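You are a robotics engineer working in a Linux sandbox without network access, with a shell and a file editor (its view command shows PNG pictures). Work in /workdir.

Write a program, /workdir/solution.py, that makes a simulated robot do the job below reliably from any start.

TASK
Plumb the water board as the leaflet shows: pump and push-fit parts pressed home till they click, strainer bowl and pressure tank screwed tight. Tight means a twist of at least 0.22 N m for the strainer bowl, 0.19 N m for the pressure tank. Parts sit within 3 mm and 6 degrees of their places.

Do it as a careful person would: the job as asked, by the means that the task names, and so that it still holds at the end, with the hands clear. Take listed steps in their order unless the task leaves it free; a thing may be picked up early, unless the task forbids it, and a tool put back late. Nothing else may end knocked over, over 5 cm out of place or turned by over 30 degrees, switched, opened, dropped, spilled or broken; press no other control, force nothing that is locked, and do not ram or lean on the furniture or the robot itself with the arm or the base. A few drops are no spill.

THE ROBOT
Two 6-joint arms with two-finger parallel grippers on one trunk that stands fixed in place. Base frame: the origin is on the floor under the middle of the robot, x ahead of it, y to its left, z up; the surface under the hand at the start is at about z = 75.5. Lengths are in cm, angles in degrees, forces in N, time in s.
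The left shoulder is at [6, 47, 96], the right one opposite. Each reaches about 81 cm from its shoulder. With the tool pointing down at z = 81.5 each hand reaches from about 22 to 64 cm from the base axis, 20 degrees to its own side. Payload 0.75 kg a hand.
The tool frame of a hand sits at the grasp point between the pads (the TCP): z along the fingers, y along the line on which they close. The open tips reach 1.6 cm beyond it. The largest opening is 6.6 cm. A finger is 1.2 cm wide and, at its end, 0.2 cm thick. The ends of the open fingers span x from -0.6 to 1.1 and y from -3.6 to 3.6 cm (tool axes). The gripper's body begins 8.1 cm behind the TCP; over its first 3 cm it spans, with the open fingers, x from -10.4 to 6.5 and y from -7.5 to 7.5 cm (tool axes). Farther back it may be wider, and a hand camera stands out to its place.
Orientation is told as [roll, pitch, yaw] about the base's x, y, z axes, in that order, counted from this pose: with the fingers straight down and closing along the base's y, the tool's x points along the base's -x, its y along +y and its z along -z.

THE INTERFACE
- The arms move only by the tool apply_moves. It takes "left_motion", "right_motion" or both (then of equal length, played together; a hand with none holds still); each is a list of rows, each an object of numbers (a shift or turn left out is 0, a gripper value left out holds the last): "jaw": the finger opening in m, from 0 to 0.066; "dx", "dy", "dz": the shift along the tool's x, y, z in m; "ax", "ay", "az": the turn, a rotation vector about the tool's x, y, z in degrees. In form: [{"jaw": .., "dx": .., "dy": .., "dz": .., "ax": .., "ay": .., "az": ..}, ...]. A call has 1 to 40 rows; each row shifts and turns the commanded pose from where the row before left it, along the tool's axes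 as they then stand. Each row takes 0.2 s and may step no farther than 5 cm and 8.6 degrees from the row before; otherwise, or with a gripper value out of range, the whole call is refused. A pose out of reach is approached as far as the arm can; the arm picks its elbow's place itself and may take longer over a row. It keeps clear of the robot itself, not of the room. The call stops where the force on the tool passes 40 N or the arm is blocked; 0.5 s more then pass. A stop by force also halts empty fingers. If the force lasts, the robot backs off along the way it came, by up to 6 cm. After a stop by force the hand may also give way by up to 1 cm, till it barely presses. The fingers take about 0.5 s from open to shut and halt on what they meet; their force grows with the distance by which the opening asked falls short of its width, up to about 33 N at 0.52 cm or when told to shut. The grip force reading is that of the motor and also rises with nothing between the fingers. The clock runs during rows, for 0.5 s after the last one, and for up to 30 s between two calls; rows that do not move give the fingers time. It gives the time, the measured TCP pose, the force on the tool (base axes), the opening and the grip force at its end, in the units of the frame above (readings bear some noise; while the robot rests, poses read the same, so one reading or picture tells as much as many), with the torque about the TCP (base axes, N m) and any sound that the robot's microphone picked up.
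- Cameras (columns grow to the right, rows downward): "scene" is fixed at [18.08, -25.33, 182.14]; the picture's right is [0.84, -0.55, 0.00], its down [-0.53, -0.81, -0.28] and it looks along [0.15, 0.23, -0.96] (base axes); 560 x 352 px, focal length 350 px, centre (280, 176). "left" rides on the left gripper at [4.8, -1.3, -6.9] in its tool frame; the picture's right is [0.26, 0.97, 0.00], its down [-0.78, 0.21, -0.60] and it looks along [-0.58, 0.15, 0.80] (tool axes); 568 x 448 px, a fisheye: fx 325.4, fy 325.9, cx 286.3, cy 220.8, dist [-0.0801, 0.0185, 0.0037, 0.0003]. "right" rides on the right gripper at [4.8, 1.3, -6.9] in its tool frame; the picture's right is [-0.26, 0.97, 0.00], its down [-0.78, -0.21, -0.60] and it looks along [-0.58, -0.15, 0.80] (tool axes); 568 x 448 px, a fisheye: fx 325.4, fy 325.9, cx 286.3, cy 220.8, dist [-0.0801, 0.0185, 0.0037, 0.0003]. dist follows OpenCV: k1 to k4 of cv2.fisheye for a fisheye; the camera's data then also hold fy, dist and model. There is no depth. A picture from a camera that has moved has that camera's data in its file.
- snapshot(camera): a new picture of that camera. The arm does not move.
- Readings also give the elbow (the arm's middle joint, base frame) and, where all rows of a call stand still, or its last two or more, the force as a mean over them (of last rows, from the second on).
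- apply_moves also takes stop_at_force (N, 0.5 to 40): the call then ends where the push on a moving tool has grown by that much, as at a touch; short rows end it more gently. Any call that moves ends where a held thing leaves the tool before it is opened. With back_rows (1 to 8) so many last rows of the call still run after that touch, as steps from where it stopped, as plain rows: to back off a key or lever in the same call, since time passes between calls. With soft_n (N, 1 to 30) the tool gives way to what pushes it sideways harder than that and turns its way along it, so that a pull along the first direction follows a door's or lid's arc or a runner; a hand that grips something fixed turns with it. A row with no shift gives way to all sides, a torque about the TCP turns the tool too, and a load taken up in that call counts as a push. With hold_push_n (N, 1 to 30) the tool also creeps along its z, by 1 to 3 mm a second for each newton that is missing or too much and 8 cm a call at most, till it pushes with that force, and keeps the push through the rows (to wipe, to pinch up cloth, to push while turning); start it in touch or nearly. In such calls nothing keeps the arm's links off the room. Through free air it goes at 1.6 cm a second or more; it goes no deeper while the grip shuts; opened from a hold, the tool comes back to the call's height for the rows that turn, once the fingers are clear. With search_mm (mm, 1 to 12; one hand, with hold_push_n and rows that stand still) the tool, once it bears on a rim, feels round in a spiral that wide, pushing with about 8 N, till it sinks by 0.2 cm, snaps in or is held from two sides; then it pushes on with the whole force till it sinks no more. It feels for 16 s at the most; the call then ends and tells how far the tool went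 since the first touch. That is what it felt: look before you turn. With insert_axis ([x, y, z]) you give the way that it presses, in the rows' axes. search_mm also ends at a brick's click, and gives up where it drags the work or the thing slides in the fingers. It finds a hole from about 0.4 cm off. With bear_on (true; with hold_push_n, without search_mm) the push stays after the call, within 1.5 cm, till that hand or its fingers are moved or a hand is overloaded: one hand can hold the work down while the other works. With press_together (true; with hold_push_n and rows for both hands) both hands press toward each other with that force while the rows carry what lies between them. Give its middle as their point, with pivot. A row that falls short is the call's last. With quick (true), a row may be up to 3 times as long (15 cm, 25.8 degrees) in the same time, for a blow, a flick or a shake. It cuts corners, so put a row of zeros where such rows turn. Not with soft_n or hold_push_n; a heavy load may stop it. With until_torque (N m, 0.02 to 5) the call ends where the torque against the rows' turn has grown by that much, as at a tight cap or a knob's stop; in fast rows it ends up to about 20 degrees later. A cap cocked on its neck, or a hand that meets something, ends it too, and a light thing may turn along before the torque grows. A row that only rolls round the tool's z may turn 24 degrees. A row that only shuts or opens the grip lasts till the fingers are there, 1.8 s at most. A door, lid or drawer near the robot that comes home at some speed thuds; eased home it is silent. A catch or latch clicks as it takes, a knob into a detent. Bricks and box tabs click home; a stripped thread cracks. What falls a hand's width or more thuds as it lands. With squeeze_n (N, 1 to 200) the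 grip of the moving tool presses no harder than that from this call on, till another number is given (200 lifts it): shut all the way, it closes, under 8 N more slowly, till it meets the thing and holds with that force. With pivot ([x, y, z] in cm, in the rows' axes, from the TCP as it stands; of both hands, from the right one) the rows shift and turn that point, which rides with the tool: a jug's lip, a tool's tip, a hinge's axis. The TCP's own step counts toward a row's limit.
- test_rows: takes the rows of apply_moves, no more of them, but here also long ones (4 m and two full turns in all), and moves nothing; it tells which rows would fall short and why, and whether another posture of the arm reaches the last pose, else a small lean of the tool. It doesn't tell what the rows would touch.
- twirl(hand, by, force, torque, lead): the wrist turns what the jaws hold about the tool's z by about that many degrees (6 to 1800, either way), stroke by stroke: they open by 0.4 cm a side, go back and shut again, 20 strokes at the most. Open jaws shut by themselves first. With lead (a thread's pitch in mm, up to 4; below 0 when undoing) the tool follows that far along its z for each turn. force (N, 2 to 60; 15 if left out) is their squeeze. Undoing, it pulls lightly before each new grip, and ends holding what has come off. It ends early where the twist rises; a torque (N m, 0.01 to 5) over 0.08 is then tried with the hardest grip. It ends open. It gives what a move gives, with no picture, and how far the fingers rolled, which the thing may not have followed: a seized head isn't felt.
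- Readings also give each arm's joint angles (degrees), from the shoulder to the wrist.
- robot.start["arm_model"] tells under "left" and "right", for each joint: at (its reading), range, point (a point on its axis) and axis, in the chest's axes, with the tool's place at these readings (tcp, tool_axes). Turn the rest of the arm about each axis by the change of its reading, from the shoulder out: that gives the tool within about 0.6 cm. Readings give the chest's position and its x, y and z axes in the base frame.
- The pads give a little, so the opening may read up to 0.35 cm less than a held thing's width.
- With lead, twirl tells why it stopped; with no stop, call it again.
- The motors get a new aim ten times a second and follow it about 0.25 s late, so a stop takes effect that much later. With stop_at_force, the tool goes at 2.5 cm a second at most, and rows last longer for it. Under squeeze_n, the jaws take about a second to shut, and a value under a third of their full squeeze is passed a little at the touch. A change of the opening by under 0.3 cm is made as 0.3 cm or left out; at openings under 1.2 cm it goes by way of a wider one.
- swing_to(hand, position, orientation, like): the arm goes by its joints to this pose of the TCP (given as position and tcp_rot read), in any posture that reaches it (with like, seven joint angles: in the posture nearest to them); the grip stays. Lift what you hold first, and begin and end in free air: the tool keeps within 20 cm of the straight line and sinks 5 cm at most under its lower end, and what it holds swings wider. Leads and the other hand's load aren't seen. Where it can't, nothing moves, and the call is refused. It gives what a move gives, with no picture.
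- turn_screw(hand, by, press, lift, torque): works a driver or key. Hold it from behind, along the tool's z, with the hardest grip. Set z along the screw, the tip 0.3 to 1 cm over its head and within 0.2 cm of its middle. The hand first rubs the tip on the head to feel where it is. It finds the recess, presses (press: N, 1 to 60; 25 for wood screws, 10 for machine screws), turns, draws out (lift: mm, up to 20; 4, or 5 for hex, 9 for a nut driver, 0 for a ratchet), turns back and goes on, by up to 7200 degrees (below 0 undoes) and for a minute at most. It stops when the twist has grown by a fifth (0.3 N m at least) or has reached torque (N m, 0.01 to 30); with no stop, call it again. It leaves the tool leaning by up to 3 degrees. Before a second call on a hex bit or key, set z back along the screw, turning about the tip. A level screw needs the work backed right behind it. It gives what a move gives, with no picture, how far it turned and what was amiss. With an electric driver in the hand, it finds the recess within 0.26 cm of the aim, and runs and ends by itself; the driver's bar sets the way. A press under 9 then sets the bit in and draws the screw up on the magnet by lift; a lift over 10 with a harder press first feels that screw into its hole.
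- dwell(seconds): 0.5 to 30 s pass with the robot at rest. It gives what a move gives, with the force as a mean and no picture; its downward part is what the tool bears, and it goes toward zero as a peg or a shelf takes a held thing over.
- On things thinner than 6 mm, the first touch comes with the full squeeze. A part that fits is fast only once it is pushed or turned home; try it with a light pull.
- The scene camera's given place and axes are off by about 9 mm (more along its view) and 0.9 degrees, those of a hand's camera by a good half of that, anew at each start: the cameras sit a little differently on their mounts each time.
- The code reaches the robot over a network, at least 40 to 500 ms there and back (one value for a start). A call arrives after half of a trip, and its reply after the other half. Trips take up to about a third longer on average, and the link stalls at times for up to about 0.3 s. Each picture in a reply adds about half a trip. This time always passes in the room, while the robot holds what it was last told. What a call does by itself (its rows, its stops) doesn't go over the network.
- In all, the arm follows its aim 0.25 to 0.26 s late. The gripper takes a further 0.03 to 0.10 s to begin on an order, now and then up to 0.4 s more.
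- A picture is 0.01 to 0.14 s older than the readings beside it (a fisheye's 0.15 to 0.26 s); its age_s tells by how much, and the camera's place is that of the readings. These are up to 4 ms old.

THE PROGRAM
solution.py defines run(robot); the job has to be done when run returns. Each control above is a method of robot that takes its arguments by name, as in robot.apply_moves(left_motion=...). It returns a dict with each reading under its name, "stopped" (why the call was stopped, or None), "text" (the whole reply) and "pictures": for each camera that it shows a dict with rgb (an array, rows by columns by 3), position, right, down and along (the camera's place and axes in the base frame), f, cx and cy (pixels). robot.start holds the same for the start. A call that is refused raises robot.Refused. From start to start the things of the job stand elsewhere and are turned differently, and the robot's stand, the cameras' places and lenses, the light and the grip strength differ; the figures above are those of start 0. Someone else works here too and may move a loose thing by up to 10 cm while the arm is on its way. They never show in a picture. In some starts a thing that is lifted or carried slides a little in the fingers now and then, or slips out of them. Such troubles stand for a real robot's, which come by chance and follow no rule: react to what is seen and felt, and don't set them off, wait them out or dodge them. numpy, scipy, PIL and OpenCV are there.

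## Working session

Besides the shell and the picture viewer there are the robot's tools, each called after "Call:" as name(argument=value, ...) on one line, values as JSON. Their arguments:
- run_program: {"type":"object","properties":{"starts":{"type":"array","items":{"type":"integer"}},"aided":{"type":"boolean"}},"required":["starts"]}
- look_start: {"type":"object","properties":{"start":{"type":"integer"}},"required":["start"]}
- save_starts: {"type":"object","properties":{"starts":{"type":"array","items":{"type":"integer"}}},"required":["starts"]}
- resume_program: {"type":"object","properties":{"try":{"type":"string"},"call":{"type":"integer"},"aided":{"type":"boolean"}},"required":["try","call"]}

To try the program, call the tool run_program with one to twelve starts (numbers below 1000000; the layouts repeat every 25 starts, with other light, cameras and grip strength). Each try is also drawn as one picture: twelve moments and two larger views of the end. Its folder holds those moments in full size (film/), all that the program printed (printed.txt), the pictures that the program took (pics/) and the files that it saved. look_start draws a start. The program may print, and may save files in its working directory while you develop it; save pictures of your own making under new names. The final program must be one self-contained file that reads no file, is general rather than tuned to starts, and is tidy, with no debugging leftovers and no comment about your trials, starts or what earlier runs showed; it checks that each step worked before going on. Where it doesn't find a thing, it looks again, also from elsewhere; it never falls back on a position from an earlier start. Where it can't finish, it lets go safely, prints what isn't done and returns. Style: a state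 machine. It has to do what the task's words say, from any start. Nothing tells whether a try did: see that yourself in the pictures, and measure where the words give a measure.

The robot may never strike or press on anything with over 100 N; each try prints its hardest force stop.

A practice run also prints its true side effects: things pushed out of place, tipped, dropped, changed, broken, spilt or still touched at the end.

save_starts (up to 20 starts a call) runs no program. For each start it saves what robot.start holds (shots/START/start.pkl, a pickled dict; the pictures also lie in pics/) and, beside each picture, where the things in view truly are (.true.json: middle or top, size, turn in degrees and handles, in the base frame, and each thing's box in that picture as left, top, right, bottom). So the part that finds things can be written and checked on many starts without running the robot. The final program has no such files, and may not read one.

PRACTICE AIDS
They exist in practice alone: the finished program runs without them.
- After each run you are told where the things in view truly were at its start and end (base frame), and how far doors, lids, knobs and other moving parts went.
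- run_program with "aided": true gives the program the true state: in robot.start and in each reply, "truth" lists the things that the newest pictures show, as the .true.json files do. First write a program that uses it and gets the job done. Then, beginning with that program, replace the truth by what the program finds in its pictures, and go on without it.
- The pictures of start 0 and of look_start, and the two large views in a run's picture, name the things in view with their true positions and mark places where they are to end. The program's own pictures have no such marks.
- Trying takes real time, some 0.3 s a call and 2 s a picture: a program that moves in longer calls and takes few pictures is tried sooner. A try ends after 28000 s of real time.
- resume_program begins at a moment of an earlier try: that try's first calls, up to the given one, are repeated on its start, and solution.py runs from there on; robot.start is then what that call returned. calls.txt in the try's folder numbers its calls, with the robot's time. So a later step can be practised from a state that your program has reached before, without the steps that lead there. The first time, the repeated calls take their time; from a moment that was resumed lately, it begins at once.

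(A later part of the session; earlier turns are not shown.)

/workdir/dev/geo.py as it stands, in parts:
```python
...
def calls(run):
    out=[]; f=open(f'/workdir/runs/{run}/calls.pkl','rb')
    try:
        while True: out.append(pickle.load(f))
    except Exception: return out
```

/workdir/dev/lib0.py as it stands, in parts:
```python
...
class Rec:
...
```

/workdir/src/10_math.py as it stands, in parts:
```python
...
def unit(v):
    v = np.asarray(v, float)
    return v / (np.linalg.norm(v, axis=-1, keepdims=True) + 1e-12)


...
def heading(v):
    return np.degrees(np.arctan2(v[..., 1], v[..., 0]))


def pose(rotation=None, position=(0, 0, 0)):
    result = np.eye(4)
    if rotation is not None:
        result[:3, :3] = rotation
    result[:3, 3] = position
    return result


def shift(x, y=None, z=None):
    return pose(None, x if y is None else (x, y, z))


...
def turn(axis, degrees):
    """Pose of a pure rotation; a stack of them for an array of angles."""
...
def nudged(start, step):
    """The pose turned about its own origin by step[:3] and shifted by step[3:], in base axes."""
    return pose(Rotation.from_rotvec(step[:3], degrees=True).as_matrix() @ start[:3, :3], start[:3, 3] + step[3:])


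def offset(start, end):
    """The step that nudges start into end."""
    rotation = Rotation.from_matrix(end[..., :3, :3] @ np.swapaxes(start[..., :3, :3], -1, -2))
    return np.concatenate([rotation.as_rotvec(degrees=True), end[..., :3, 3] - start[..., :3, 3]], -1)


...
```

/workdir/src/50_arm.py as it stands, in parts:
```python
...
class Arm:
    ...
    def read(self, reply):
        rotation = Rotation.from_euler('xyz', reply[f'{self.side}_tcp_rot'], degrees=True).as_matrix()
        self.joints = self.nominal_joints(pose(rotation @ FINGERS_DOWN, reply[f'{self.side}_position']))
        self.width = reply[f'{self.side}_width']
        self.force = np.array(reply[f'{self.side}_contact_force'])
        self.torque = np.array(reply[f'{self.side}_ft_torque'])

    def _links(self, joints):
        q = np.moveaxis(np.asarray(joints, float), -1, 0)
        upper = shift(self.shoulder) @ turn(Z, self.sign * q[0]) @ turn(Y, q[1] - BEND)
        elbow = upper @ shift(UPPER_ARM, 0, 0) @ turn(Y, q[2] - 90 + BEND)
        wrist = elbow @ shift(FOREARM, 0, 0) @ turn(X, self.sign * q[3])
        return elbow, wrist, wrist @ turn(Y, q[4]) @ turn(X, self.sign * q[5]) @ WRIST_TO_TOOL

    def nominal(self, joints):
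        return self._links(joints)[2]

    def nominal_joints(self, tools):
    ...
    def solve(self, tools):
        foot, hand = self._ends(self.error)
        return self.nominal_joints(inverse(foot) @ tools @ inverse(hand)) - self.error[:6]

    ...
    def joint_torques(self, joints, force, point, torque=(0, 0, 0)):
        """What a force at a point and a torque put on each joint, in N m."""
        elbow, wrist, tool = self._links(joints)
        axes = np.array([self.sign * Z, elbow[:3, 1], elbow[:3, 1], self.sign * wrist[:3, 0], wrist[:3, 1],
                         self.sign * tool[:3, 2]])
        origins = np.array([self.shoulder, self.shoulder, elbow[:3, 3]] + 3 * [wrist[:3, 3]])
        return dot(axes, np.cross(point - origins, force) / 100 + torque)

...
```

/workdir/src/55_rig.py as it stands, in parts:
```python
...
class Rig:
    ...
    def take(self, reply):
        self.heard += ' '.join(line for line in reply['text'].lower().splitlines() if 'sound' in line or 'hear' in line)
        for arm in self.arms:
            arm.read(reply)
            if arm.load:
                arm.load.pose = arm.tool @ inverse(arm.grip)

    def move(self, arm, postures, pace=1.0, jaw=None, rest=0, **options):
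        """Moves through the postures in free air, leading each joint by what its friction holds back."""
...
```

```bash
cd /workdir; cat > tmp/c1.py <<'EOF'
import sys; sys.path.insert(0,'dev')
from S import *
L=calls(sys.argv[1]); a=Arm('right',L[0][2]); T=a.nominal(a.aim); pa=a.aim
for i,(n,kw,r) in enumerate(L[1:],1):
    for row in kw.get('right_motion',[]):
        T=T@pose(Rotation.from_rotvec([row.get(k,0) for k in('ax','ay','az')],degrees=True).as_matrix(),[100*row.get(k,0) for k in('dx','dy','dz')])
    if 'right_position' not in r: continue
    q=a.joints; a.read(r); aim=a.nominal_joints(T); d=aim-a.joints
    w=a._links(a.joints)[1][:3,3]; f=lambda v:' '.join('%5.2f'%x for x in v)
    print(i,len(kw.get('right_motion',[])),'dq',f(a.joints-q),'| lag',f(d),'| tau',f(a.joint_torques(a.joints,-a.force,w,-a.torque)),(r['stopped'] or '')[:15])
EOF
python3 tmp/c1.py 009_start0
```

```text
1 5 dq -17.26 -3.87 25.64  0.14 -22.02 -56.09 | lag -0.23 -2.10  0.10 -0.02 -0.44 -0.67 | tau -0.28 -3.46  1.03 -0.10 -0.31 -0.04 
2 8 dq -0.00  3.70  3.49  0.01 -8.29 -1.12 | lag  0.07  0.30  0.08 -0.27 -0.52  0.04 | tau -0.33  1.40  1.30 -0.02 -0.30  0.02 
3 4 dq  0.01  2.41  0.93 -0.12 -2.64  0.76 | lag  0.11  0.32 -0.21 -0.31 -0.55  0.47 | tau  0.04  1.31  0.06  0.01 -0.17  0.01 
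4 2 dq -0.01  0.60 -1.09 -0.00 -0.51 -0.00 | lag  0.07  0.24 -0.52 -0.02 -0.70 -0.04 | tau  0.14  1.88 -1.58  0.07 -0.35  0.04 
5 3 dq -0.16  0.15  1.33 -0.00 -0.08 -0.26 | lag -0.20  0.29 -0.20 -0.00  0.27  0.02 | tau  0.14  1.23  0.39 -0.02  0.30  0.01 
6 4 dq  0.06  0.17 -2.25  0.11  0.69  0.40 | lag  0.12 -0.32 -0.09 -0.13 -0.42  0.09 | tau -0.12  1.44 -1.53  0.05  0.34  0.02 
7 3 dq  0.02 -0.01  2.46 -0.11 -1.45 -0.63 | lag -0.09 -1.85  0.00 -0.33 -0.27 -0.04 | tau -0.16 -2.74  0.73 -0.05 -0.29 -0.02 
8 3 dq -0.10  0.00 -2.19  0.12  1.78  0.75 | lag -0.04 -1.84 -0.19 -0.13 -0.31 -0.02 | tau  0.07 -2.44 -1.92 -0.09  0.37 -0.02 
9 4 dq  0.41 -0.00  1.90 -0.23 -1.79 -0.48 | lag  0.11  0.33 -0.27 -0.23  0.06 -0.32 | tau  0.24  1.13  1.04 -0.02 -0.27 -0.01 
10 3 dq -0.46  0.07 -2.05  0.57  1.98  0.06 | lag -0.11  0.28 -0.77 -0.09  0.06  0.31 | tau -0.25  1.71 -1.66  0.07  0.35  0.07 
11 3 dq  0.38  0.05  1.40 -0.57 -1.46  0.16 | lag  0.29 -0.27 -0.16 -0.59 -0.10  0.17 | tau  0.59 -0.08  1.07 -0.08 -0.34 -0.03 
12 4 dq -0.12 -0.07 -1.05  0.00  1.12 -0.12 | lag -0.19 -0.83 -1.01  0.14  0.24 -0.11 | tau -0.35 -1.13 -1.76  0.05  0.34  0.03 
13 2 dq  0.03 -0.02  1.40  0.11 -1.18 -0.03 | lag  0.01 -1.81 -0.25  0.02 -0.10  0.22 | tau -0.27 -3.16  0.97  0.09 -0.33  0.03 
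14 3 dq  0.01  0.00 -1.34  0.00  1.24  0.01 | lag -0.07 -1.79 -0.66 -0.27 -0.07  0.25 | tau -0.07 -2.88 -1.86 -0.06  0.35 -0.06 
15 3 dq -0.03 -0.01  1.64 -0.12 -1.63  0.03 | lag -0.08 -1.77 -0.22 -0.16 -0.00  0.23 | tau -0.04 -3.07  1.00 -0.11 -0.36 -0.09 
16 3 dq  0.02 -0.08 -1.17  0.00  1.45 -0.08 | lag  0.01 -1.68 -1.11  0.14  0.22  0.25 | tau  0.19 -2.97 -2.06 -0.06  0.38 -0.01 
17 4 dq -0.10  0.00  1.03  0.35 -1.43 -0.08 | lag  0.04  0.43 -0.48 -0.22  0.03  0.40 | tau -0.37  1.29  1.21  0.10 -0.30  0.06 
18 3 dq  0.09  0.07 -1.20 -0.57  0.92 -0.03 | lag  0.28  0.38 -1.15 -0.47  0.50  0.40 | tau  0.07  1.30 -1.77 -0.08  0.37 -0.00 
19 3 dq -0.14  0.07  0.79  0.69 -0.56  0.02 | lag  0.14 -0.28 -0.09 -0.22 -0.07  0.40 | tau  0.44  0.05  1.07  0.07 -0.37 -0.02 
20 4 dq  0.13 -0.04 -0.88 -0.58  0.83  0.02 | lag  0.31 -1.02 -0.67 -0.57  0.14  0.36 | tau  0.15 -0.45 -1.59 -0.10  0.29 -0.06 
21 2 dq -0.01 -0.03  1.29 -0.00 -0.76  0.30 | lag  0.07 -1.71 -0.08  0.26 -0.24  0.07 | tau  0.45 -2.38  1.19  0.10 -0.35  0.04 
22 3 dq  0.00 -0.10 -1.22  0.35  0.92 -0.57 | lag  0.10 -1.60 -0.75 -0.08  0.05  0.05 | tau  0.14 -2.18 -1.41  0.06  0.35  0.03 
23 3 dq -0.01  0.07  1.17 -0.46 -1.04  0.62 | lag  0.09 -1.58 -0.11 -0.34 -0.21  0.42 | tau  0.10 -2.37  1.12 -0.06 -0.35  0.02 
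24 3 dq  0.07 -0.09 -0.69  0.35  0.68 -0.01 | lag  0.06 -1.56 -1.26  0.26  0.44 -0.19 | tau -0.00 -2.83 -1.83  0.07  0.35  0.02 
25 3 dq -0.27  0.01 -0.11  0.12 -0.30 -0.33 | lag -0.01 -0.39 -0.76 -0.16 -0.15  0.10 | tau -0.46  0.42 -1.75  0.06 -0.14  0.04 
26 3 dq  0.66  0.01  0.19 -0.45  0.71  0.88 | lag  0.02 -0.56 -0.12  0.01  0.16 -0.12 | tau  0.59 -0.07  1.11 -0.06  0.38  0.01 
27 4 dq -0.72  0.01 -0.72  0.69 -0.79 -1.06 | lag -0.23 -0.64 -0.75  0.29 -0.33 -0.28 | tau -0.34 -0.21 -1.86  0.10 -0.27  0.02 
28 4 dq  0.47 -0.03  1.54 -0.47  0.20  0.30 | lag  0.05 -0.76 -0.41 -0.19  0.57  0.26 | tau  0.43 -0.36  1.28 -0.05  0.33 -0.01 
29 2 dq -0.46  0.45 -1.58  0.57 -0.37  0.15 | lag -0.21  0.27 -0.94 -0.05 -0.12  0.06 | tau -0.06  1.39 -1.84  0.06 -0.32  0.06 
30 4 dq  0.40  0.04  1.04 -0.93  0.73 -0.34 | lag  0.14 -1.78 -0.02 -0.17  0.06 -0.12 | tau  0.41 -2.63  0.41  0.04  0.32 -0.01 
31 4 dq -0.39 -0.09 -0.39  0.69 -1.42  0.67 | lag -0.14 -1.71 -1.17  0.21  0.05 -0.06 | tau -0.48 -2.90 -1.48  0.09 -0.38  0.06 
32 4 dq  0.42 -0.02  0.69 -0.58  1.43 -0.79 | lag  0.16 -1.67 -0.50 -0.04  0.20 -0.21 | tau -0.00 -2.60  0.78  0.02  0.40 -0.01 
33 35 dq -0.11  0.19  0.10  0.47 -0.38  0.26 | lag -0.30  6.15 -1.90  0.47 -7.53  0.39 | tau  0.10 -0.06 -0.52 -0.04  0.34  0.02 stopped in row 
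34 2 dq  0.06  0.06 -0.25  0.36  0.09  0.28 | lag -0.18  6.84 -1.88  0.62 -7.90  0.05 | tau  0.02  1.52 -0.42  0.07 -0.08  0.03 
35 2 dq -0.54  0.69  0.16 -1.53  0.34 -0.29 | lag -0.34  7.38 -2.02  0.21 -7.29  0.54 | tau -0.28  1.90  1.40 -0.10  0.36 -0.05 
36 2 dq  0.09  0.58  0.18  1.05 -0.46 -0.03 | lag  0.00  7.37 -2.51  0.34 -7.55  0.44 | tau  0.19  1.58  1.17  0.09 -0.34  0.03 
37 2 dq  0.10  0.22  0.54  0.71 -0.26 -0.05 | lag  0.36  8.32 -3.11  0.87 -6.52  0.37 | tau  1.44  4.47  3.31  0.08 -0.24  0.04 
38 2 dq  0.08  0.01 -0.00 -0.24 -0.01  0.00 | lag -0.07  9.10 -3.28  0.16 -6.64  0.45 | tau  0.23  6.87  3.68 -0.07 -0.35 -0.04 
39 2 dq  0.00 -0.01 -0.00 -0.00  0.01  0.00 | lag  0.11  8.22 -3.14  0.64 -6.77  0.41 | tau  0.57  4.77  2.62  0.11 -0.10  0.05 
40 2 dq -0.03  0.04 -0.09  0.11  0.16 -0.09 | lag  0.11  7.50 -2.80  0.45 -6.50  0.50 | tau  0.62  2.19  1.88  0.11  0.36  0.02 
41 2 dq  0.43 -0.08  0.09  0.37  0.29  0.16 | lag -0.14  6.51 -2.83  0.59 -7.35  0.30 | tau  0.61 -1.01 -0.49  0.09 -0.25  0.06 
42 2 dq -0.02  0.11 -0.10 -0.24  0.09  0.00 | lag -0.56  8.28 -2.98 -0.38 -7.00  0.41 | tau -1.38  5.38  0.92 -0.09  0.23 -0.01 
43 2 dq -0.04  0.01  0.00  0.11 -0.01 -0.09 | lag -0.27  9.33 -3.06  0.18 -6.46  0.44 | tau -0.52  7.56  4.54  0.03 -0.24  0.02 
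44 2 dq  0.04  0.03 -0.12 -0.12  0.19  0.00 | lag -0.56  7.32 -2.72 -0.34 -7.35  0.51 | tau -0.71  1.95 -0.58 -0.02  0.38 -0.02 
45 2 dq -0.17 -0.02  0.06 -0.13 -0.14 -0.11 | lag -0.31  7.84 -3.11 -0.01 -8.08  0.60 | tau -0.60  4.73  0.97 -0.03 -0.53 -0.04 
46 2 dq  0.01 -0.04  0.12 -0.00  0.72  0.02 | lag -0.19  7.19 -2.46  0.38 -6.30  0.53 | tau  0.14  1.08  3.18  0.05  0.47  0.02 
47 2 dq -0.02  0.02 -0.00 -0.00 -0.02 -0.02 | lag -0.38  8.70 -3.07 -0.19 -7.53  0.60 | tau -0.06  6.15  3.31 -0.02 -0.42 -0.00 
48 2 dq  0.00 -0.02 -0.00 -0.00  0.02  0.00 | lag -0.28  7.27 -2.95  0.09 -8.20  0.58 | tau -0.56  3.43 -0.80  0.06  0.26 -0.00 
49 3 dq -1.05 -0.06 -0.35 -2.47 -0.90  0.17 | lag -0.23  5.32 -2.34 -0.16 -8.01  0.73 | tau  0.16 -2.32 -1.81 -0.07  0.05 -0.03 
50 2 dq  0.54 -0.34  0.00  2.25  0.05 -0.07 | lag  0.19  4.96 -2.14  0.25 -7.70  0.51 | tau  0.19 -3.40 -0.66  0.10  0.36  0.04 
51 9 dq  0.38 -7.03 -3.38 -0.34  7.31  0.25 | lag -0.06  2.44  2.06  0.05 -9.65  0.64 | tau  0.04 -2.78 -1.61  0.05  0.32  0.03 
52 5 dq  0.06 -19.62 37.89  1.64 -57.97 -1.50 | lag  0.05  6.68  1.66 -175.68 -6.55 176.35 | tau -0.47 -2.58  1.28  0.10 -0.23  0.10 
```

```bash
cd /workdir; cat > tmp/c2.py <<'EOF'
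import sys; sys.path.insert(0,'dev')
from S import *
L=calls(sys.argv[1]); h=sys.argv[2]; a=Arm(h,L[0][2]); T=a.nominal(a.aim); pa=a.aim
C=np.array([.3,.45,.2,1,.5,1.5])
f=lambda v:' '.join('%5.2f'%x for x in v)
for i,(n,kw,r) in enumerate(L[1:],1):
    T0=T; st=[]
    for row in kw.get(h+'_motion',[]):
        T1=T; T=T@pose(Rotation.from_rotvec([row.get(k,0) for k in('ax','ay','az')],degrees=True).as_matrix(),[100*row.get(k,0) for k in('dx','dy','dz')]); st.append(offset(T1,T)[3:])
    if 'right_position' not in r: continue
    if r['stopped']: break
    a.read(r); w=a._links(a.joints)[1][:3,3]; tau=a.joint_torques(a.joints,-a.force,w,-a.torque)
    e=offset(T,a.nominal(a.joints+C*tau))
    print(i,n[:5],len(st),'step',f(offset(T0,T)),'| resid',f(e))
EOF
python3 tmp/c2.py 009_start0 right; python3 tmp/c2.py 007_start0 right | tail -45
```

```text
1 apply 5 step  0.59 -1.59 39.24  9.96 -12.48 -8.60 | resid -0.63  0.68 -0.44 -0.23 -0.06 -0.53
2 apply 8 step -0.94  0.78  0.80 -0.17  0.10 -7.05 | resid -0.38  0.82 -0.28 -0.20 -0.25 -0.37
3 apply 4 step -0.35  0.23 -1.06 -0.07 -0.05 -2.44 | resid -0.39  0.92  0.20 -0.30 -0.23 -0.34
4 apply 2 step  1.17 -1.03  0.33  0.68  0.63  0.19 | resid -0.78  1.08 -0.18 -0.37 -0.31 -0.64
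5 apply 3 step -1.73  2.13 -0.24 -0.83 -1.16 -0.93 | resid -0.27  0.32  0.25 -0.29  0.03 -0.36
6 apply 4 step  1.63 -2.02 -0.09  0.90  1.16  1.38 | resid -0.73  1.14 -0.18 -0.22 -0.29 -0.77
7 apply 3 step -0.05 -0.40  0.73 -0.34 -0.62  0.18 | resid -0.37  0.84 -0.11 -0.31 -0.10 -0.61
8 apply 3 step  0.63 -0.30 -0.98  0.59  0.54  1.10 | resid -0.63  0.84  0.06 -0.24 -0.10 -0.58
9 apply 4 step -1.86  1.79  1.51 -1.17 -0.44 -2.76 | resid -0.16  0.47 -0.46 -0.23 -0.16 -0.38
10 apply 3 step  0.83 -0.03 -1.72  0.90  0.24  1.14 | resid -0.55  0.90  0.16 -0.39 -0.22 -0.63
11 apply 3 step -0.66 -0.67  1.28 -0.63 -0.04 -0.48 | resid -0.01  0.69 -0.15 -0.24 -0.13 -0.38
12 apply 4 step  1.16 -0.43 -0.54  0.81  0.27  1.44 | resid -0.64  0.66 -0.03 -0.38 -0.25 -0.59
13 apply 2 step  0.23 -0.27 -0.08 -0.50 -0.15 -0.11 | resid -0.45  0.63  0.06 -0.23 -0.27 -0.55
14 apply 3 step  0.09 -0.52  0.02  0.55  0.25  0.81 | resid -0.51  0.91  0.30 -0.37 -0.15 -0.59
15 apply 3 step -0.33  0.40 -0.03 -0.51 -0.46 -0.98 | resid -0.38  0.52  0.41 -0.28 -0.13 -0.55
16 apply 3 step  0.44 -0.11  0.03  0.37  0.54  0.94 | resid -0.78  0.66  0.40 -0.36 -0.32 -0.64
17 apply 4 step -1.36  1.65 -0.14 -0.73 -0.69 -2.64 | resid -0.23  0.72 -0.01 -0.31 -0.30 -0.46
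18 apply 3 step -0.27 -0.80  0.74  0.46  0.43  0.83 | resid -0.18  0.74 -0.03 -0.26 -0.36 -0.55
19 apply 3 step  0.56  0.62 -0.73 -0.45 -0.32 -0.32 | resid -0.12  0.54  0.27 -0.23 -0.09 -0.41
20 apply 4 step  0.14 -1.45  0.75  0.58  0.45  1.37 | resid -0.44  1.16 -0.03 -0.28 -0.35 -0.90
21 apply 2 step  0.55  0.48 -0.63 -0.43 -0.31 -0.24 | resid -0.75  0.70  0.15 -0.31 -0.24 -0.71
22 apply 3 step  0.42 -0.53  0.62  0.52  0.47  0.88 | resid -0.67  1.01 -0.12 -0.37 -0.31 -0.78
23 apply 3 step -0.84  0.08 -0.67 -0.35 -0.59 -0.92 | resid -0.38  0.83  0.19 -0.29 -0.20 -0.61
24 apply 3 step  0.99  0.07  0.22  0.30  0.66  0.92 | resid -0.71  0.60 -0.20 -0.32 -0.41 -0.68
25 apply 3 step -0.64  0.36 -0.17  0.07 -0.45 -1.23 | resid -0.53  0.95 -0.19 -0.31 -0.31 -0.71
26 apply 3 step -1.26  1.15  0.16 -0.95 -0.11 -0.25 | resid -0.62  0.64  0.06 -0.35 -0.14 -0.62
27 apply 4 step  2.35 -1.57 -0.21  1.35  0.36  0.71 | resid -0.82  0.77 -0.09 -0.38 -0.23 -0.67
28 apply 4 step -2.41  1.66  0.36 -1.37 -0.63 -0.75 | resid -0.46  0.75  0.28 -0.41 -0.19 -0.83
29 apply 2 step  1.55 -0.91 -1.02  1.21  0.45 -0.34 | resid -0.49  0.75  0.11 -0.47 -0.12 -0.59
30 apply 4 step -1.26  0.07  1.76 -0.94 -0.32  0.88 | resid -0.37  0.73 -0.21 -0.23 -0.13 -0.58
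31 apply 4 step  2.64 -1.68 -1.89  1.26  0.68  0.76 | resid -0.72  0.74 -0.10 -0.39 -0.37 -0.78
32 apply 4 step -2.47  1.79  2.05 -1.30 -0.55 -0.68 | resid -0.69  0.93 -0.38 -0.33 -0.43 -0.74
36 apply 7 step 22.81 -9.11 -42.89 21.93 -1.71 -1.17 | resid -0.18  1.44  0.32 -0.30 -0.00 -0.87
37 dwell 0 step -0.00 -0.00  0.00  0.00  0.00  0.00 | resid  0.09  1.09  0.02 -0.18 -0.11 -0.72
38 apply 1 step  0.07 -0.33 -0.08 -0.09  0.14 -0.08 | resid -0.14  1.16  0.24 -0.12 -0.19 -0.62
39 apply 1 step  0.13 -0.21  0.03  0.34 -0.10  0.28 | resid -0.31  1.46  0.12 -0.29 -0.11 -0.92
40 apply 1 step  1.00  0.16 -0.06 -0.75 -0.59 -0.08 | resid  0.34  1.15 -0.32 -0.18 -0.10 -0.68
41 apply 1 step  0.74 -0.86 -0.16 -1.52 -1.03  1.41 | resid  0.10  0.76  0.05 -0.12 -0.08 -0.52
42 dwell 0 step  0.00  0.00 -0.00  0.00  0.00  0.00 | resid  0.10  0.75  0.21 -0.14 -0.04 -0.57
43 apply 1 step -0.09 -0.01  0.02  0.04 -0.15  0.65 | resid  0.18  1.06 -0.01 -0.18 -0.19 -0.84
44 apply 4 step -12.60 23.12  9.23  4.08  3.59 -2.75 | resid  0.12  1.27 -0.15 -0.17 -0.40 -1.09
45 apply 1 step  0.10  0.57  0.09  0.16 -0.08  0.02 | resid -0.00  1.06 -0.18 -0.23 -0.20 -1.13
46 apply 1 step  0.34  0.08  0.38 -0.10  0.62  0.07 | resid -0.19  1.10 -0.08 -0.17 -0.13 -1.10
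47 dwell 0 step -0.00  0.00 -0.00  0.00  0.00  0.00 | resid -0.13  1.14 -0.22 -0.18 -0.12 -1.17
48 apply 1 step  0.29  1.33  0.71 -0.09  0.45  0.27 | resid -0.07  1.16 -0.08 -0.26 -0.07 -1.04
49 apply 1 step  1.52 -1.29 -4.15 -1.14  2.20 -2.78 | resid -0.16  0.90  0.15 -0.27  0.08 -0.63
50 apply 1 step  0.40  0.40  0.16  0.61 -0.11 -0.11 | resid -0.36  1.11 -0.18 -0.42  0.22 -0.92
51 apply 4 step -7.18 -7.91 28.58  3.05  2.78  2.19 | resid -0.09  1.59 -0.50 -0.35 -0.20 -1.22
52 dwell 0 step -0.00 -0.00  0.00  0.00  0.00  0.00 | resid -0.11  1.48 -0.24 -0.34 -0.10 -1.21
53 apply 1 step  0.16  0.33  0.08 -0.12  0.13  0.19 | resid -0.31  1.25 -0.38 -0.13 -0.25 -1.19
54 apply 1 step -0.47 -0.52  0.85  0.03 -0.00 -0.51 | resid -0.09  1.40 -0.30 -0.09 -0.28 -1.10
55 apply 1 step -0.85 -1.33  1.42  0.38 -0.25  0.94 | resid -0.02  1.38 -0.01 -0.15 -0.09 -0.94
56 apply 1 step  0.46 -1.55 -2.74  0.10 -0.21  1.72 | resid -0.01  1.18  0.48 -0.08 -0.24 -0.99
57 dwell 0 step  0.00 -0.00  0.00  0.00  0.00  0.00 | resid -0.02  1.35  0.48 -0.11 -0.18 -1.10
58 apply 1 step  0.01 -0.03 -0.09 -0.23  0.21  0.15 | resid  0.01  1.28  0.47  0.03 -0.28 -1.02
59 apply 7 step -11.03 -4.29 50.32 -25.18  0.69 -3.02 | resid -0.19  0.67 -0.33  0.12 -0.12  0.16
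60 apply 1 step  0.09 -0.07  0.32  0.15  0.10 -0.08 | resid -0.21  0.44 -0.28  0.05 -0.09  0.02
61 apply 1 step  0.10  0.46 -0.39  0.13  0.35  0.04 | resid -0.11  0.46  0.19 -0.03 -0.16 -0.15
62 dwell 0 step  0.00 -0.00  0.00  0.00  0.00  0.00 | resid -0.31  0.72  0.17 -0.04 -0.20 -0.34
63 apply 1 step  0.03  0.71  1.11  0.04  0.02  1.35 | resid -0.34  0.28 -0.09 -0.12 -0.26 -0.30
64 apply 1 step -1.35 -1.93  0.97  0.59  1.38  0.67 | resid -0.07  0.81  0.20 -0.25 -0.30 -0.43
65 apply 1 step  0.57  0.80 -0.72 -0.03 -0.20  0.22 | resid -0.41  0.53  0.29 -0.23 -0.07 -0.34
66 apply 8 step 16.97 10.55 -56.65 -1.48 -5.14 -0.37 | resid -0.14  0.60  0.30 -0.07 -0.18 -0.22
67 dwell 0 step  0.00  0.00  0.00  0.00  0.00  0.00 | resid -0.12  0.58  0.31 -0.08 -0.16 -0.24
68 apply 1 step  0.10 -0.01  0.01  0.01 -0.07 -0.18 | resid -0.12  0.47  0.26 -0.18 -0.05 -0.09
69 apply 1 step -0.20 -0.56 -0.43  0.34 -0.18 -0.04 | resid -0.03  0.40  0.21 -0.24 -0.13 -0.12
70 apply 1 step -0.62  0.71  0.33  1.24  0.19 -1.23 | resid  0.12  0.33 -0.40 -0.33 -0.18 -0.25
71 apply 2 step -1.06  1.46 -0.67 -1.38 -1.36 -1.41 | resid -0.27  0.38  0.27 -0.26 -0.17 -0.07
72 dwell 0 step  0.00 -0.00  0.00  0.00  0.00  0.00 | resid -0.31  0.38  0.31 -0.26 -0.18 -0.09
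73 apply 1 step  0.21 -0.62  0.22 -0.22 -0.02  0.03 | resid -0.19  0.61  0.21 -0.20 -0.15 -0.15
74 apply 9 step -11.53 -15.02 41.77  7.71  4.55  1.31 | resid -0.35  0.93 -0.04 -0.24 -0.17 -0.47
75 apply 1 step  0.04 -0.23  0.18 -0.18 -0.03  0.10 | resid -0.48  1.22 -0.03 -0.27 -0.14 -0.59
76 apply 1 step -0.22 -0.08 -0.37  0.01 -0.10 -0.11 | resid -0.12  1.17  0.20 -0.20 -0.08 -0.41
77 dwell 0 step  0.00 -0.00  0.00  0.00  0.00  0.00 | resid -0.04  0.95  0.21 -0.14 -0.10 -0.24
78 apply 1 step -0.91 -0.80  0.49 -0.02  0.36 -0.48 | resid -0.21  0.71  0.24 -0.10 -0.15 -0.46
79 apply 1 step -2.93  0.44 -3.63  1.68 -0.43  0.91 | resid -0.30  0.54  0.22 -0.13 -0.16 -0.45
80 apply 1 step -0.13  0.01 -0.21 -0.30 -0.47 -0.02 | resid -0.05  0.50  0.37 -0.16  0.03 -0.47
```

```bash
cd /workdir; cat > tmp/c3.py <<'EOF'
import sys; sys.path.insert(0,'dev')
from S import *
L=calls(sys.argv[1]); h=sys.argv[2]; a=Arm(h,L[0][2]); T=a.nominal(a.aim); pa=a.aim
f=lambda v:' '.join('%5.2f'%x for x in v)
for i,(n,kw,r) in enumerate(L[1:],1):
    Q=[a.nominal_joints(T)]
    for row in kw.get(h+'_motion',[]):
        T=T@pose(Rotation.from_rotvec([row.get(k,0) for k in('ax','ay','az')],degrees=True).as_matrix(),[100*row.get(k,0) for k in('dx','dy','dz')]); Q.append(a.nominal_joints(T))
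    if 'right_position' not in r: continue
    if r['stopped']: break
    q=a.joints; a.read(r); w=a._links(a.joints)[1][:3,3]; tau=a.joint_torques(a.joints,-a.force,w,-a.torque)
    J=np.array(r[h+'_joint angles'])[[0,1,3,4,5,6]]
    Q=np.array(Q)
    if i>2: print(i,'elbow aims',f(Q[:,2]-87),'q %.2f->%.2f rd %.1f tau %.2f'%(q[2]-87,a.joints[2]-87,J[2]-87,tau[2]),'| sh',f(Q[:,1]-35),'q %.2f rd %.1f'%(a.joints[1]-35,J[1]-35), f(a.joints-J))
EOF
python3 tmp/c3.py 009_start0 right
```

```text
3 elbow aims -9.49 -9.49 -9.28 -9.07 -8.86 q -9.57->-8.65 rd -8.9 tau 0.06 | sh  4.03  4.04  4.85  5.66  6.47 q 6.15 rd 6.3 -0.04 -0.15  0.25  0.00 -0.10  0.06
4 elbow aims -8.86 -10.10 -10.25 q -8.65->-9.74 rd -9.9 tau -1.58 | sh  6.47  6.47  6.99 q 6.75 rd 6.9 -0.04 -0.15  0.16 -0.00 -0.11  0.06
5 elbow aims -10.25 -9.64 -9.02 -8.61 q -9.74->-8.41 rd -8.6 tau 0.39 | sh  6.99  6.99  6.99  7.19 q 6.90 rd 7.1  0.00 -0.20  0.19 -0.00 -0.09  0.10
6 elbow aims -8.61 -9.22 -9.83 -10.75 -10.75 q -8.41->-10.66 rd -10.8 tau -1.53 | sh  7.19  6.95  6.71  6.74  6.74 q 7.07 rd 7.2 -0.04 -0.13  0.14  0.01 -0.11  0.01
7 elbow aims -10.75 -9.51 -8.20 -8.20 q -10.66->-8.20 rd -8.4 tau 0.73 | sh  6.74  5.31  5.21  5.21 q 7.06 rd 7.2 -0.02 -0.14  0.20 -0.00 -0.15  0.08
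8 elbow aims -8.20 -9.45 -10.58 -10.58 q -8.20->-10.39 rd -10.5 tau -1.92 | sh  5.21  5.34  5.22  5.22 q 7.06 rd 7.1 -0.02 -0.04  0.11  0.01 -0.07  0.13
9 elbow aims -10.58 -10.18 -9.78 -9.38 -8.76 q -10.39->-8.49 rd -8.7 tau 1.04 | sh  5.22  5.90  6.59  7.27  7.38 q 7.06 rd 7.2 -0.01 -0.14  0.21 -0.02 -0.16  0.05
10 elbow aims -8.76 -10.02 -11.32 -11.32 q -8.49->-10.54 rd -10.7 tau -1.66 | sh  7.38  7.29  7.41  7.41 q 7.13 rd 7.3  0.03 -0.17  0.16  0.06  0.01  0.11
11 elbow aims -11.32 -10.07 -9.29 -9.29 q -10.54->-9.14 rd -9.3 tau 1.07 | sh  7.41  6.87  6.91  6.91 q 7.18 rd 7.3  0.01 -0.12  0.16  0.08 -0.05  0.07
12 elbow aims -9.29 -9.93 -10.56 -11.20 -11.20 q -9.14->-10.19 rd -10.4 tau -1.76 | sh  6.91  6.61  6.30  6.29  6.29 q 7.11 rd 7.3 -0.01 -0.19  0.21 -0.01 -0.13  0.05
13 elbow aims -11.20 -9.95 -9.04 q -10.19->-8.79 rd -9.0 tau 0.97 | sh  6.29  5.48  5.29 q 7.10 rd 7.3  0.02 -0.20  0.21 -0.00 -0.11  0.02
14 elbow aims -9.04 -10.30 -10.79 -10.79 q -8.79->-10.13 rd -10.2 tau -1.86 | sh  5.29  5.48  5.30  5.30 q 7.10 rd 7.2  0.03 -0.10  0.07 -0.00 -0.06  0.13
15 elbow aims -10.79 -9.57 -8.72 -8.72 q -10.13->-8.49 rd -8.6 tau 1.00 | sh  5.30  5.49  5.32  5.32 q 7.09 rd 7.2 -0.00 -0.11  0.11 -0.02  0.00  0.06
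16 elbow aims -8.72 -9.97 -10.77 -10.77 q -8.49->-9.67 rd -9.8 tau -2.06 | sh  5.32  5.50  5.34  5.34 q 7.01 rd 7.1  0.02 -0.09  0.13 -0.02 -0.15 -0.03
17 elbow aims -10.77 -10.36 -9.96 -9.55 -9.12 q -9.67->-8.63 rd -8.8 tau 1.21 | sh  5.34  6.01  6.67  7.34  7.45 q 7.02 rd 7.2  0.01 -0.18  0.17  0.03 -0.08  0.10
18 elbow aims -9.12 -10.37 -10.98 -10.98 q -8.63->-9.83 rd -10.0 tau -1.77 | sh  7.45  7.36  7.47  7.47 q 7.09 rd 7.2  0.00 -0.11  0.17  0.06 -0.06 -0.03
19 elbow aims -10.98 -9.73 -9.13 -9.13 q -9.83->-9.04 rd -9.1 tau 1.07 | sh  7.47  6.84  6.87  6.87 q 7.16 rd 7.2 -0.04 -0.04  0.06 -0.05 -0.02  0.09
20 elbow aims -9.13 -9.76 -10.39 -10.59 -10.59 q -9.04->-9.92 rd -10.1 tau -1.59 | sh  6.87  6.50  6.13  6.09  6.09 q 7.11 rd 7.2 -0.01 -0.09  0.18  0.07 -0.09  0.10
21 elbow aims -10.59 -9.35 -8.71 q -9.92->-8.64 rd -8.8 tau 1.19 | sh  6.09  5.57  5.38 q 7.09 rd 7.2 -0.02 -0.11  0.16 -0.03 -0.15 -0.00
22 elbow aims -8.71 -9.96 -10.61 -10.61 q -8.64->-9.86 rd -10.1 tau -1.41 | sh  5.38  5.56  5.39  5.39 q 6.99 rd 7.2 -0.01 -0.21  0.24  0.01 -0.13  0.13
23 elbow aims -10.61 -9.38 -8.80 -8.80 q -9.86->-8.69 rd -8.8 tau 1.12 | sh  5.39  5.55  5.48  5.48 q 7.06 rd 7.2 -0.03 -0.14  0.11  0.05 -0.07  0.05
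24 elbow aims -8.80 -10.05 -10.64 -10.64 q -8.69->-9.38 rd -9.5 tau -1.83 | sh  5.48  5.55  5.41  5.41 q 6.97 rd 7.1  0.04 -0.13  0.12  0.00 -0.09 -0.06
25 elbow aims -10.64 -10.44 -10.23 -10.26 q -9.38->-9.50 rd -9.6 tau -1.75 | sh  5.41  5.99  6.58  6.59 q 6.98 rd 7.1 -0.03 -0.12  0.10  0.02 -0.09  0.11
26 elbow aims -10.26 -9.51 -9.43 -9.43 q -9.50->-9.31 rd -9.4 tau 1.11 | sh  6.59  6.43  6.43  6.43 q 6.99 rd 7.1  0.03 -0.11  0.09 -0.04  0.02 -0.01
27 elbow aims -9.43 -10.05 -10.67 -10.78 -10.78 q -9.31->-10.03 rd -10.1 tau -1.86 | sh  6.43  6.40  6.36  6.36  6.36 q 7.00 rd 7.1  0.01 -0.10  0.07 -0.05 -0.07  0.03
28 elbow aims -10.78 -10.15 -9.53 -8.91 -8.91 q -10.03->-8.50 rd -8.7 tau 1.28 | sh  6.36  6.29  6.22  6.21  6.21 q 6.97 rd 7.1 -0.03 -0.13  0.20 -0.02 -0.07  0.03
29 elbow aims -8.91 -10.16 -11.02 q -8.50->-10.07 rd -10.3 tau -1.84 | sh  6.21  7.37  7.69 q 7.42 rd 7.6  0.01 -0.18  0.23 -0.04 -0.15  0.09
30 elbow aims -11.02 -10.40 -9.79 -9.06 -9.06 q -10.07->-9.03 rd -9.2 tau 0.41 | sh  7.69  6.74  5.80  5.67  5.67 q 7.45 rd 7.6  0.02 -0.15  0.17  0.03 -0.02  0.05
31 elbow aims -9.06 -9.67 -10.29 -10.59 -10.59 q -9.03->-9.42 rd -9.6 tau -1.48 | sh  5.67  5.75  5.83  5.66  5.66 q 7.37 rd 7.5  0.03 -0.13  0.18  0.02 -0.04  0.12
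32 elbow aims -10.59 -9.95 -9.32 -9.23 -9.23 q -9.42->-8.73 rd -8.9 tau 0.78 | sh  5.66  5.70  5.75  5.67  5.67 q 7.35 rd 7.5  0.05 -0.15  0.17 -0.06 -0.11  0.03
```

```bash
cd /workdir; cat > solution.py <<'EOF'
import sys; sys.path.insert(0,'/workdir/dev')
from S import *
from lib0 import Rec
F=open('out.txt','w')
def log(*a): print(*a,file=F,flush=True)
def run(robot):
    robot=Rec(robot); rig=Rig(robot); a=rig.right
    def T(p,tilt,dh=0): 
        p=np.array(p,float); return shift(p)@turn(Z,heading(p-a.shoulder)+dh)@turn(Y,-tilt)@pose(FINGERS_DOWN)
    rig.move(a,[a.solve(T((45,-15,88),0))]); q0=a.joints
    def go(tag,rows):
        r=robot.apply_moves(right_motion=rows); rig.take(r); log(tag,a.joints-q0,np.array(r['right_position']))
    for k in range(6):
        go('A+',[{'dz':.03}]); go('A-',[{'dz':-.03}])
    for k in range(6):
        go('B+',[{'dz':.003}]*10); go('B-',[{'dz':-.003}]*10)
    for k in range(5):
        go('C+',[{'dx':.02},{},{},{}]); go('C-',[{'dx':-.02},{},{},{}])
    go('D',[{'dx':.002}]*10)
    for k in range(12): go('D',[{'dx':.0005}])
    for k in range(4): go('0',[{}]*3)
    go('E',[{'dz':.003}]*10)
    for k in range(12): go('E',[{'dz':.001}])
    for k in range(4): go('0',[{}]*3)
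EOF
```

```text
(no output)
```

Call:
run_program(starts=[0])

```text
start 0: the program ran to its end; ended at 89 s after 69 calls; force stops 0; side effects: none; picture: runs/010_start0/film.png
truly, at the start (base frame, cm): sealing ring middle [38.0, 33.0, 77.2], turned -90.0 degrees; strainer screen middle [46.2, 22.2, 76.0], turned -139.0 degrees; water pump middle [32.1, -33.2, 77.2], turned -70.0 degrees; strainer bowl middle [31.0, 36.5, 78.6], turned -90.0 degrees; long link pipe middle [49.1, -37.1, 77.0], turned -83.0 degrees; short link pipe middle [57.7, -31.5, 77.0], turned -83.0 degrees; pressure tank middle [64.8, -24.3, 76.8], turned -35.0 degrees; pressure gauge middle [39.3, 47.3, 76.4], turned -74.0 degrees; blanking stop middle [53.1, 48.1, 74.9], turned 56.0 degrees; riser pipe middle [46.0, 27.3, 77.5], turned -90.0 degrees; riser pipe middle [46.0, 37.7, 77.5], turned -90.0 degrees; riser pipe middle [46.0, 32.5, 77.5], turned -90.0 degrees; blue-handled stop valve middle [53.3, 32.5, 79.0], turned -90.0 degrees; red-handled stop valve middle [53.3, 27.3, 79.0], turned -90.0 degrees; green-handled stop valve middle [53.3, 37.7, 79.0], turned -90.0 degrees; parts board middle [42.5, 32.5, 75.9], turned -90.0 degrees
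truly, at the end (base frame, cm): sealing ring middle [38.0, 33.0, 77.2], turned -90.0 degrees; strainer screen middle [46.2, 22.2, 76.0], turned -139.0 degrees; water pump middle [32.1, -33.2, 77.2], turned -70.0 degrees; strainer bowl middle [31.0, 36.5, 78.6], turned -90.0 degrees; long link pipe middle [49.1, -37.1, 77.0], turned -83.0 degrees; short link pipe middle [57.7, -31.5, 77.0], turned -83.0 degrees; pressure tank middle [64.8, -24.3, 76.8], turned -35.0 degrees; pressure gauge middle [39.3, 47.3, 76.4], turned -74.0 degrees; blanking stop middle [53.1, 48.1, 74.9], turned 56.0 degrees; riser pipe middle [46.0, 27.3, 77.5], turned -90.0 degrees; riser pipe middle [46.0, 37.7, 77.5], turned -90.0 degrees; riser pipe middle [46.0, 32.5, 77.5], turned -90.0 degrees; blue-handled stop valve middle [53.3, 32.5, 79.0], turned -90.0 degrees; red-handled stop valve middle [53.3, 27.3, 79.0], turned -90.0 degrees; green-handled stop valve middle [53.3, 37.7, 79.0], turned -90.0 degrees; parts board middle [55.0, -36.4, 75.1], turned -83.0 degrees
```

```bash
cd /workdir; cat runs/010_start0/out.txt | cut -c1-250
```

```text
A+ [-0.25  0.02  2.32  0.12 -4.45 -0.9 ] [ 45.21 -15.04  86.23]
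A- [-0.41 -0.27  1.15  0.2  -0.78 -1.08] [ 44.81 -15.51  87.06]
A+ [-0.39  0.01  1.7   0.12 -4.11 -1.05] [ 45.46 -15.    86.55]
A- [-0.42 -0.13  1.22  0.2  -0.99 -1.09] [ 44.83 -15.51  86.9 ]
A+ [-0.4   0.12  1.57  0.12 -4.09 -1.06] [ 45.5  -14.98  86.52]
A- [-0.43  0.07  0.26  0.2  -0.42 -1.1 ] [ 45.05 -15.34  87.2 ]
A+ [-0.39  0.15  2.14  0.12 -4.49 -1.05] [ 45.36 -15.08  86.21]
A- [-0.4  -0.18  0.86  0.2  -0.58 -1.07] [ 44.86 -15.46  87.12]
A+ [-0.37 -0.16  2.13  0.23 -4.27 -1.06] [ 45.31 -15.05  86.49]
A- [-0.36 -0.21  0.88  0.2  -0.86 -1.12] [ 44.91 -15.37  87.14]
A+ [-0.26  0.04  1.62  0.23 -4.05 -1.05] [ 45.38 -14.87  86.57]
A- [-0.23 -0.09  0.3   0.2  -0.31 -1.  ] [ 44.91 -15.23  87.32]
B+ [-0.3   0.03  2.36  0.23 -4.48 -0.99] [ 45.21 -15.05  86.21]
B- [-0.32 -0.11  1.14  0.2  -0.83 -0.99] [ 44.76 -15.45  86.92]
B+ [-0.39 -0.13  2.34  0.23 -4.61 -1.08] [ 45.32 -15.06  86.36]
B- [-0.34 -0.15  0.88  0.2  -0.62 -1.01] [ 44.83 -15.42  87.09]
B+ [-0.37 -0.18  2.46  0.23 -4.57 -1.07] [ 45.26 -15.09  86.35]
B- [-0.36 -0.38  1.34  0.2  -0.86 -1.03] [ 44.74 -15.51  87.06]
B+ [-0.39 -0.21  2.41  0.23 -4.69 -0.99] [ 45.33 -15.06  86.4 ]
B- [-0.34 -0.21  0.84  0.2  -0.73 -1.01] [ 44.88 -15.38  87.16]
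B+ [-0.39 -0.16  2.23  0.23 -4.57 -1.09] [ 45.36 -15.03  86.44]
B- [-0.35 -0.18  1.17  0.2  -0.89 -1.02] [ 44.79 -15.46  86.97]
B+ [-0.37 -0.21  2.39  0.23 -4.67 -1.07] [ 45.32 -15.04  86.41]
B- [-0.33 -0.24  0.83  0.2  -0.69 -1.  ] [ 44.87 -15.37  87.19]
C+ [-0.33 -4.11  7.08  0.21 -3.27 -1.01] [ 43.43 -16.54  87.46]
C- [-0.35 -2.83  1.76  0.22 -1.13 -1.02] [ 44.9  -15.36  88.99]
C+ [-0.34 -4.07  6.82  0.21 -3.04 -1.02] [ 43.48 -16.51  87.56]
C- [-0.35 -2.75  1.24  0.22 -0.69 -1.03] [ 44.98 -15.3   89.18]
C+ [-0.35 -4.13  7.06  0.21 -3.23 -1.03] [ 43.44 -16.55  87.49]
C- [-0.39 -2.7   1.3   0.22 -0.8  -1.06] [ 45.   -15.32  89.11]
C+ [-0.35 -4.26  7.32  0.21 -3.35 -1.03] [ 43.38 -16.6   87.48]
C- [-0.38 -2.63  1.35  0.22 -0.91 -1.05] [ 45.   -15.31  89.03]
C+ [-0.29 -3.99  6.79  0.21 -3.1  -0.97] [ 43.47 -16.46  87.5 ]
C- [-0.32 -2.48  1.02  0.22 -0.73 -1.  ] [ 45.04 -15.22  89.06]
D [-0.3  -4.06  7.04  0.21 -3.28 -0.99] [ 43.43 -16.51  87.44]
D [-0.34 -4.18  7.3   0.21 -3.41 -1.02] [ 43.39 -16.58  87.42]
D [-0.34 -4.21  7.33  0.21 -3.41 -1.02] [ 43.38 -16.59  87.43]
D [-0.34 -4.31  7.49  0.21 -3.48 -1.02] [ 43.34 -16.62  87.43]
D [-0.36 -4.44  7.52  0.21 -3.48 -1.04] [ 43.35 -16.63  87.53]
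D [-0.38 -4.61  8.    0.21 -3.68 -1.07] [ 43.24 -16.75  87.44]
D [-0.38 -4.62  7.99  0.21 -3.67 -1.07] [ 43.24 -16.75  87.45]
D [-0.39 -4.65  8.02  0.21 -3.67 -1.07] [ 43.23 -16.76  87.46]
D [-0.36 -4.81  8.08  0.21 -3.66 -1.05] [ 43.21 -16.75  87.57]
D [-0.35 -4.97  8.47  0.21 -3.8  -1.03] [ 43.09 -16.83  87.51]
D [-0.35 -5.03  8.55  0.21 -3.81 -1.03] [ 43.07 -16.85  87.53]
D [-0.35 -5.14  8.76  0.21 -3.91 -1.03] [ 43.02 -16.89  87.52]
D [-0.34 -5.27  8.91  0.21 -4.04 -1.03] [ 43.   -16.9   87.55]
0 [-0.34 -5.29  8.96  0.21 -4.06 -1.03] [ 42.99 -16.91  87.55]
0 [-0.35 -5.34  8.98  0.21 -4.05 -1.03] [ 42.98 -16.92  87.57]
0 [-0.37 -5.39  9.02  0.21 -4.02 -1.06] [ 42.98 -16.95  87.6 ]
0 [-0.37 -5.41  9.04  0.21 -4.02 -1.05] [ 42.97 -16.95  87.61]
E [-0.35 -5.02 10.86  0.24 -8.33 -0.98] [ 43.29 -16.67  86.42]
E [-0.37 -4.95 11.03  0.24 -8.58 -1.  ] [ 43.28 -16.7   86.28]
E [-0.37 -4.97 11.12  0.24 -8.65 -0.99] [ 43.26 -16.71  86.25]
E [-0.35 -4.85 11.22  0.24 -8.86 -0.98] [ 43.25 -16.7   86.11]
E [-0.33 -4.65 11.1   0.24 -8.84 -0.96] [ 43.26 -16.67  86.  ]
E [-0.35 -4.56 11.1   0.24 -8.94 -0.97] [ 43.28 -16.67  85.92]
E [-0.35 -4.54 11.3   0.24 -9.16 -0.98] [ 43.25 -16.7   85.81]
E [-0.35 -4.53 11.4   0.25 -9.36 -1.08] [ 43.26 -16.69  85.76]
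E [-0.37 -4.5  11.41  0.25 -9.4  -1.1 ] [ 43.27 -16.7   85.73]
E [-0.38 -4.33 11.62  0.25 -9.89 -1.12] [ 43.29 -16.7   85.49]
E [-0.38 -4.17 11.59  0.25 -9.91 -1.12] [ 43.29 -16.7   85.37]
E [ -0.4   -4.06  11.65   0.25 -10.09  -1.14] [ 43.3  -16.71  85.25]
E [ -0.37  -3.9   11.81   0.25 -10.31  -1.11] [ 43.25 -16.72  85.04]
0 [ -0.36  -3.82  11.74   0.25 -10.22  -1.1 ] [ 43.24 -16.72  85.01]
0 [ -0.37  -3.78  11.8    0.25 -10.31  -1.11] [ 43.24 -16.73  84.95]
0 [ -0.37  -3.79  11.85   0.25 -10.36  -1.11] [ 43.23 -16.74  84.93]
0 [ -0.37  -3.78  11.89   0.25 -10.41  -1.1 ] [ 43.22 -16.74  84.9 ]
```

```bash
cd /workdir; cat > tmp/c4.py <<'EOF'
import sys; sys.path.insert(0,'dev')
from S import *
from scipy.optimize import least_squares
D=[]
for run,h in (('007_start0','right'),('007_start0','left'),('007_start9','right'),('007_start9','left'),('009_start0','right'),('010_start0','right')):
    L=calls(run); a=Arm(h,L[0][2]); T0=a.nominal(a.joints); M=np.eye(4); S=[]
    for i,(n,kw,r) in enumerate(L[1:],1):
        M0=M
        for row in kw.get(h+'_motion',[]):
            M=M@pose(Rotation.from_rotvec([row.get(k,0) for k in('ax','ay','az')],degrees=True).as_matrix(),[100*row.get(k,0) for k in('dx','dy','dz')])
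        if 'right_position' not in r: continue
        if r['stopped']: break
        q=a.joints; a.read(r); tau=a.joint_torques(a.joints,-a.force,a._links(a.joints)[1][:3,3],-a.torque)
        if n=='apply_moves' and a.joints[4]>15: S.append((M,a.joints,a.joints-q,tau))
    D.append((run,a,T0,[np.array(c) for c in zip(*S)]))
def feats(a,q):
    e,w,t=a._links(q); r=lambda p,o:((p[:,:2,3]-o[...,:2])*unit(w[:,:2,3]-a.shoulder[:2])).sum(1)
    return r(w,a.shoulder),r(t,w[:,:3,3]),r(w,e[:,:3,3])
for run,a,T0,(M,q,dq,tau) in D:
    f=feats(a,q)
    def res(x,out=False):
        lag=a.nominal_joints(nudged(T0,x[:6])@M)-q; d=np.sign(dq); ok=(np.abs(dq)>.25)&(np.abs(dq)<12)
        m=x[6:12]*d; m[:,1]+=x[12]*(f[0]+.3*f[1]); m[:,2]+=x[13]*(f[2]+.4*f[1]); m[:,4]+=x[14]*f[1]
        r=(lag-m)*ok
        if out: return np.sqrt((r**2).sum(0)/ok.sum(0).clip(1)),ok.sum(0)
        return np.r_[r.ravel(),x[:6]*.3,(x[12:]-(-.012,-.01,-.01))*30]
    x=least_squares(res,np.zeros(15),loss='soft_l1',f_scale=.2).x
    print(run,a.side,'G',x[:6],'play',x[6:12],'sag',x[12:]*100,*res(x,True))
EOF
python3 tmp/c4.py
```

```text
007_start0 right G [ 1.23 -0.6   0.02 -0.03  0.02  1.03] play [0.15 0.9  0.44 0.14 0.3  0.17] sag [-2.15 -0.76 -1.22] [0.18 0.48 0.32 0.22 0.27 0.34] [13 15 25 23 25 20]
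007_start0 left G [ 1.38 -0.78  2.06  0.58 -0.32  0.24] play [0.16 0.98 0.48 0.06 0.28 0.06] sag [-1.45 -1.25 -1.77] [0.36 0.17 0.31 0.42 0.24 0.88] [17 11 16 19 17 18]
007_start9 right G [ 1.05 -0.45 -0.    0.02 -0.01  0.94] play [0.22 0.85 0.43 0.16 0.23 0.28] sag [-1.73 -1.3  -0.92] [0.15 0.23 0.37 0.25 0.28 0.33] [23 16 17 31 23 26]
007_start9 left G [-0.33 -0.65 -0.09  0.13 -0.03  0.34] play [0.18 0.89 0.48 0.08 0.26 0.19] sag [-1.53 -2.05 -0.98] [0.08 0.15 0.18 0.17 0.15 0.24] [22 13 20 24 24 24]
009_start0 right G [ 0.5   0.08 -0.05  0.    0.06  0.26] play [0.13 1.18 0.31 0.14 0.14 0.09] sag [-0.98 -0.77 -1.01] [0.08 0.03 0.26 0.21 0.23 0.18] [11  5 29 16 29 17]
010_start0 right G [ 0.28 -0.58  0.02  0.06  0.05  0.28] play [-0.    1.19  0.43  0.    0.28 -0.44] sag [-0.82 -1.42 -1.02] [0.   0.15 0.32 0.   0.21 0.  ] [ 0 16 39  0 37  1]
```

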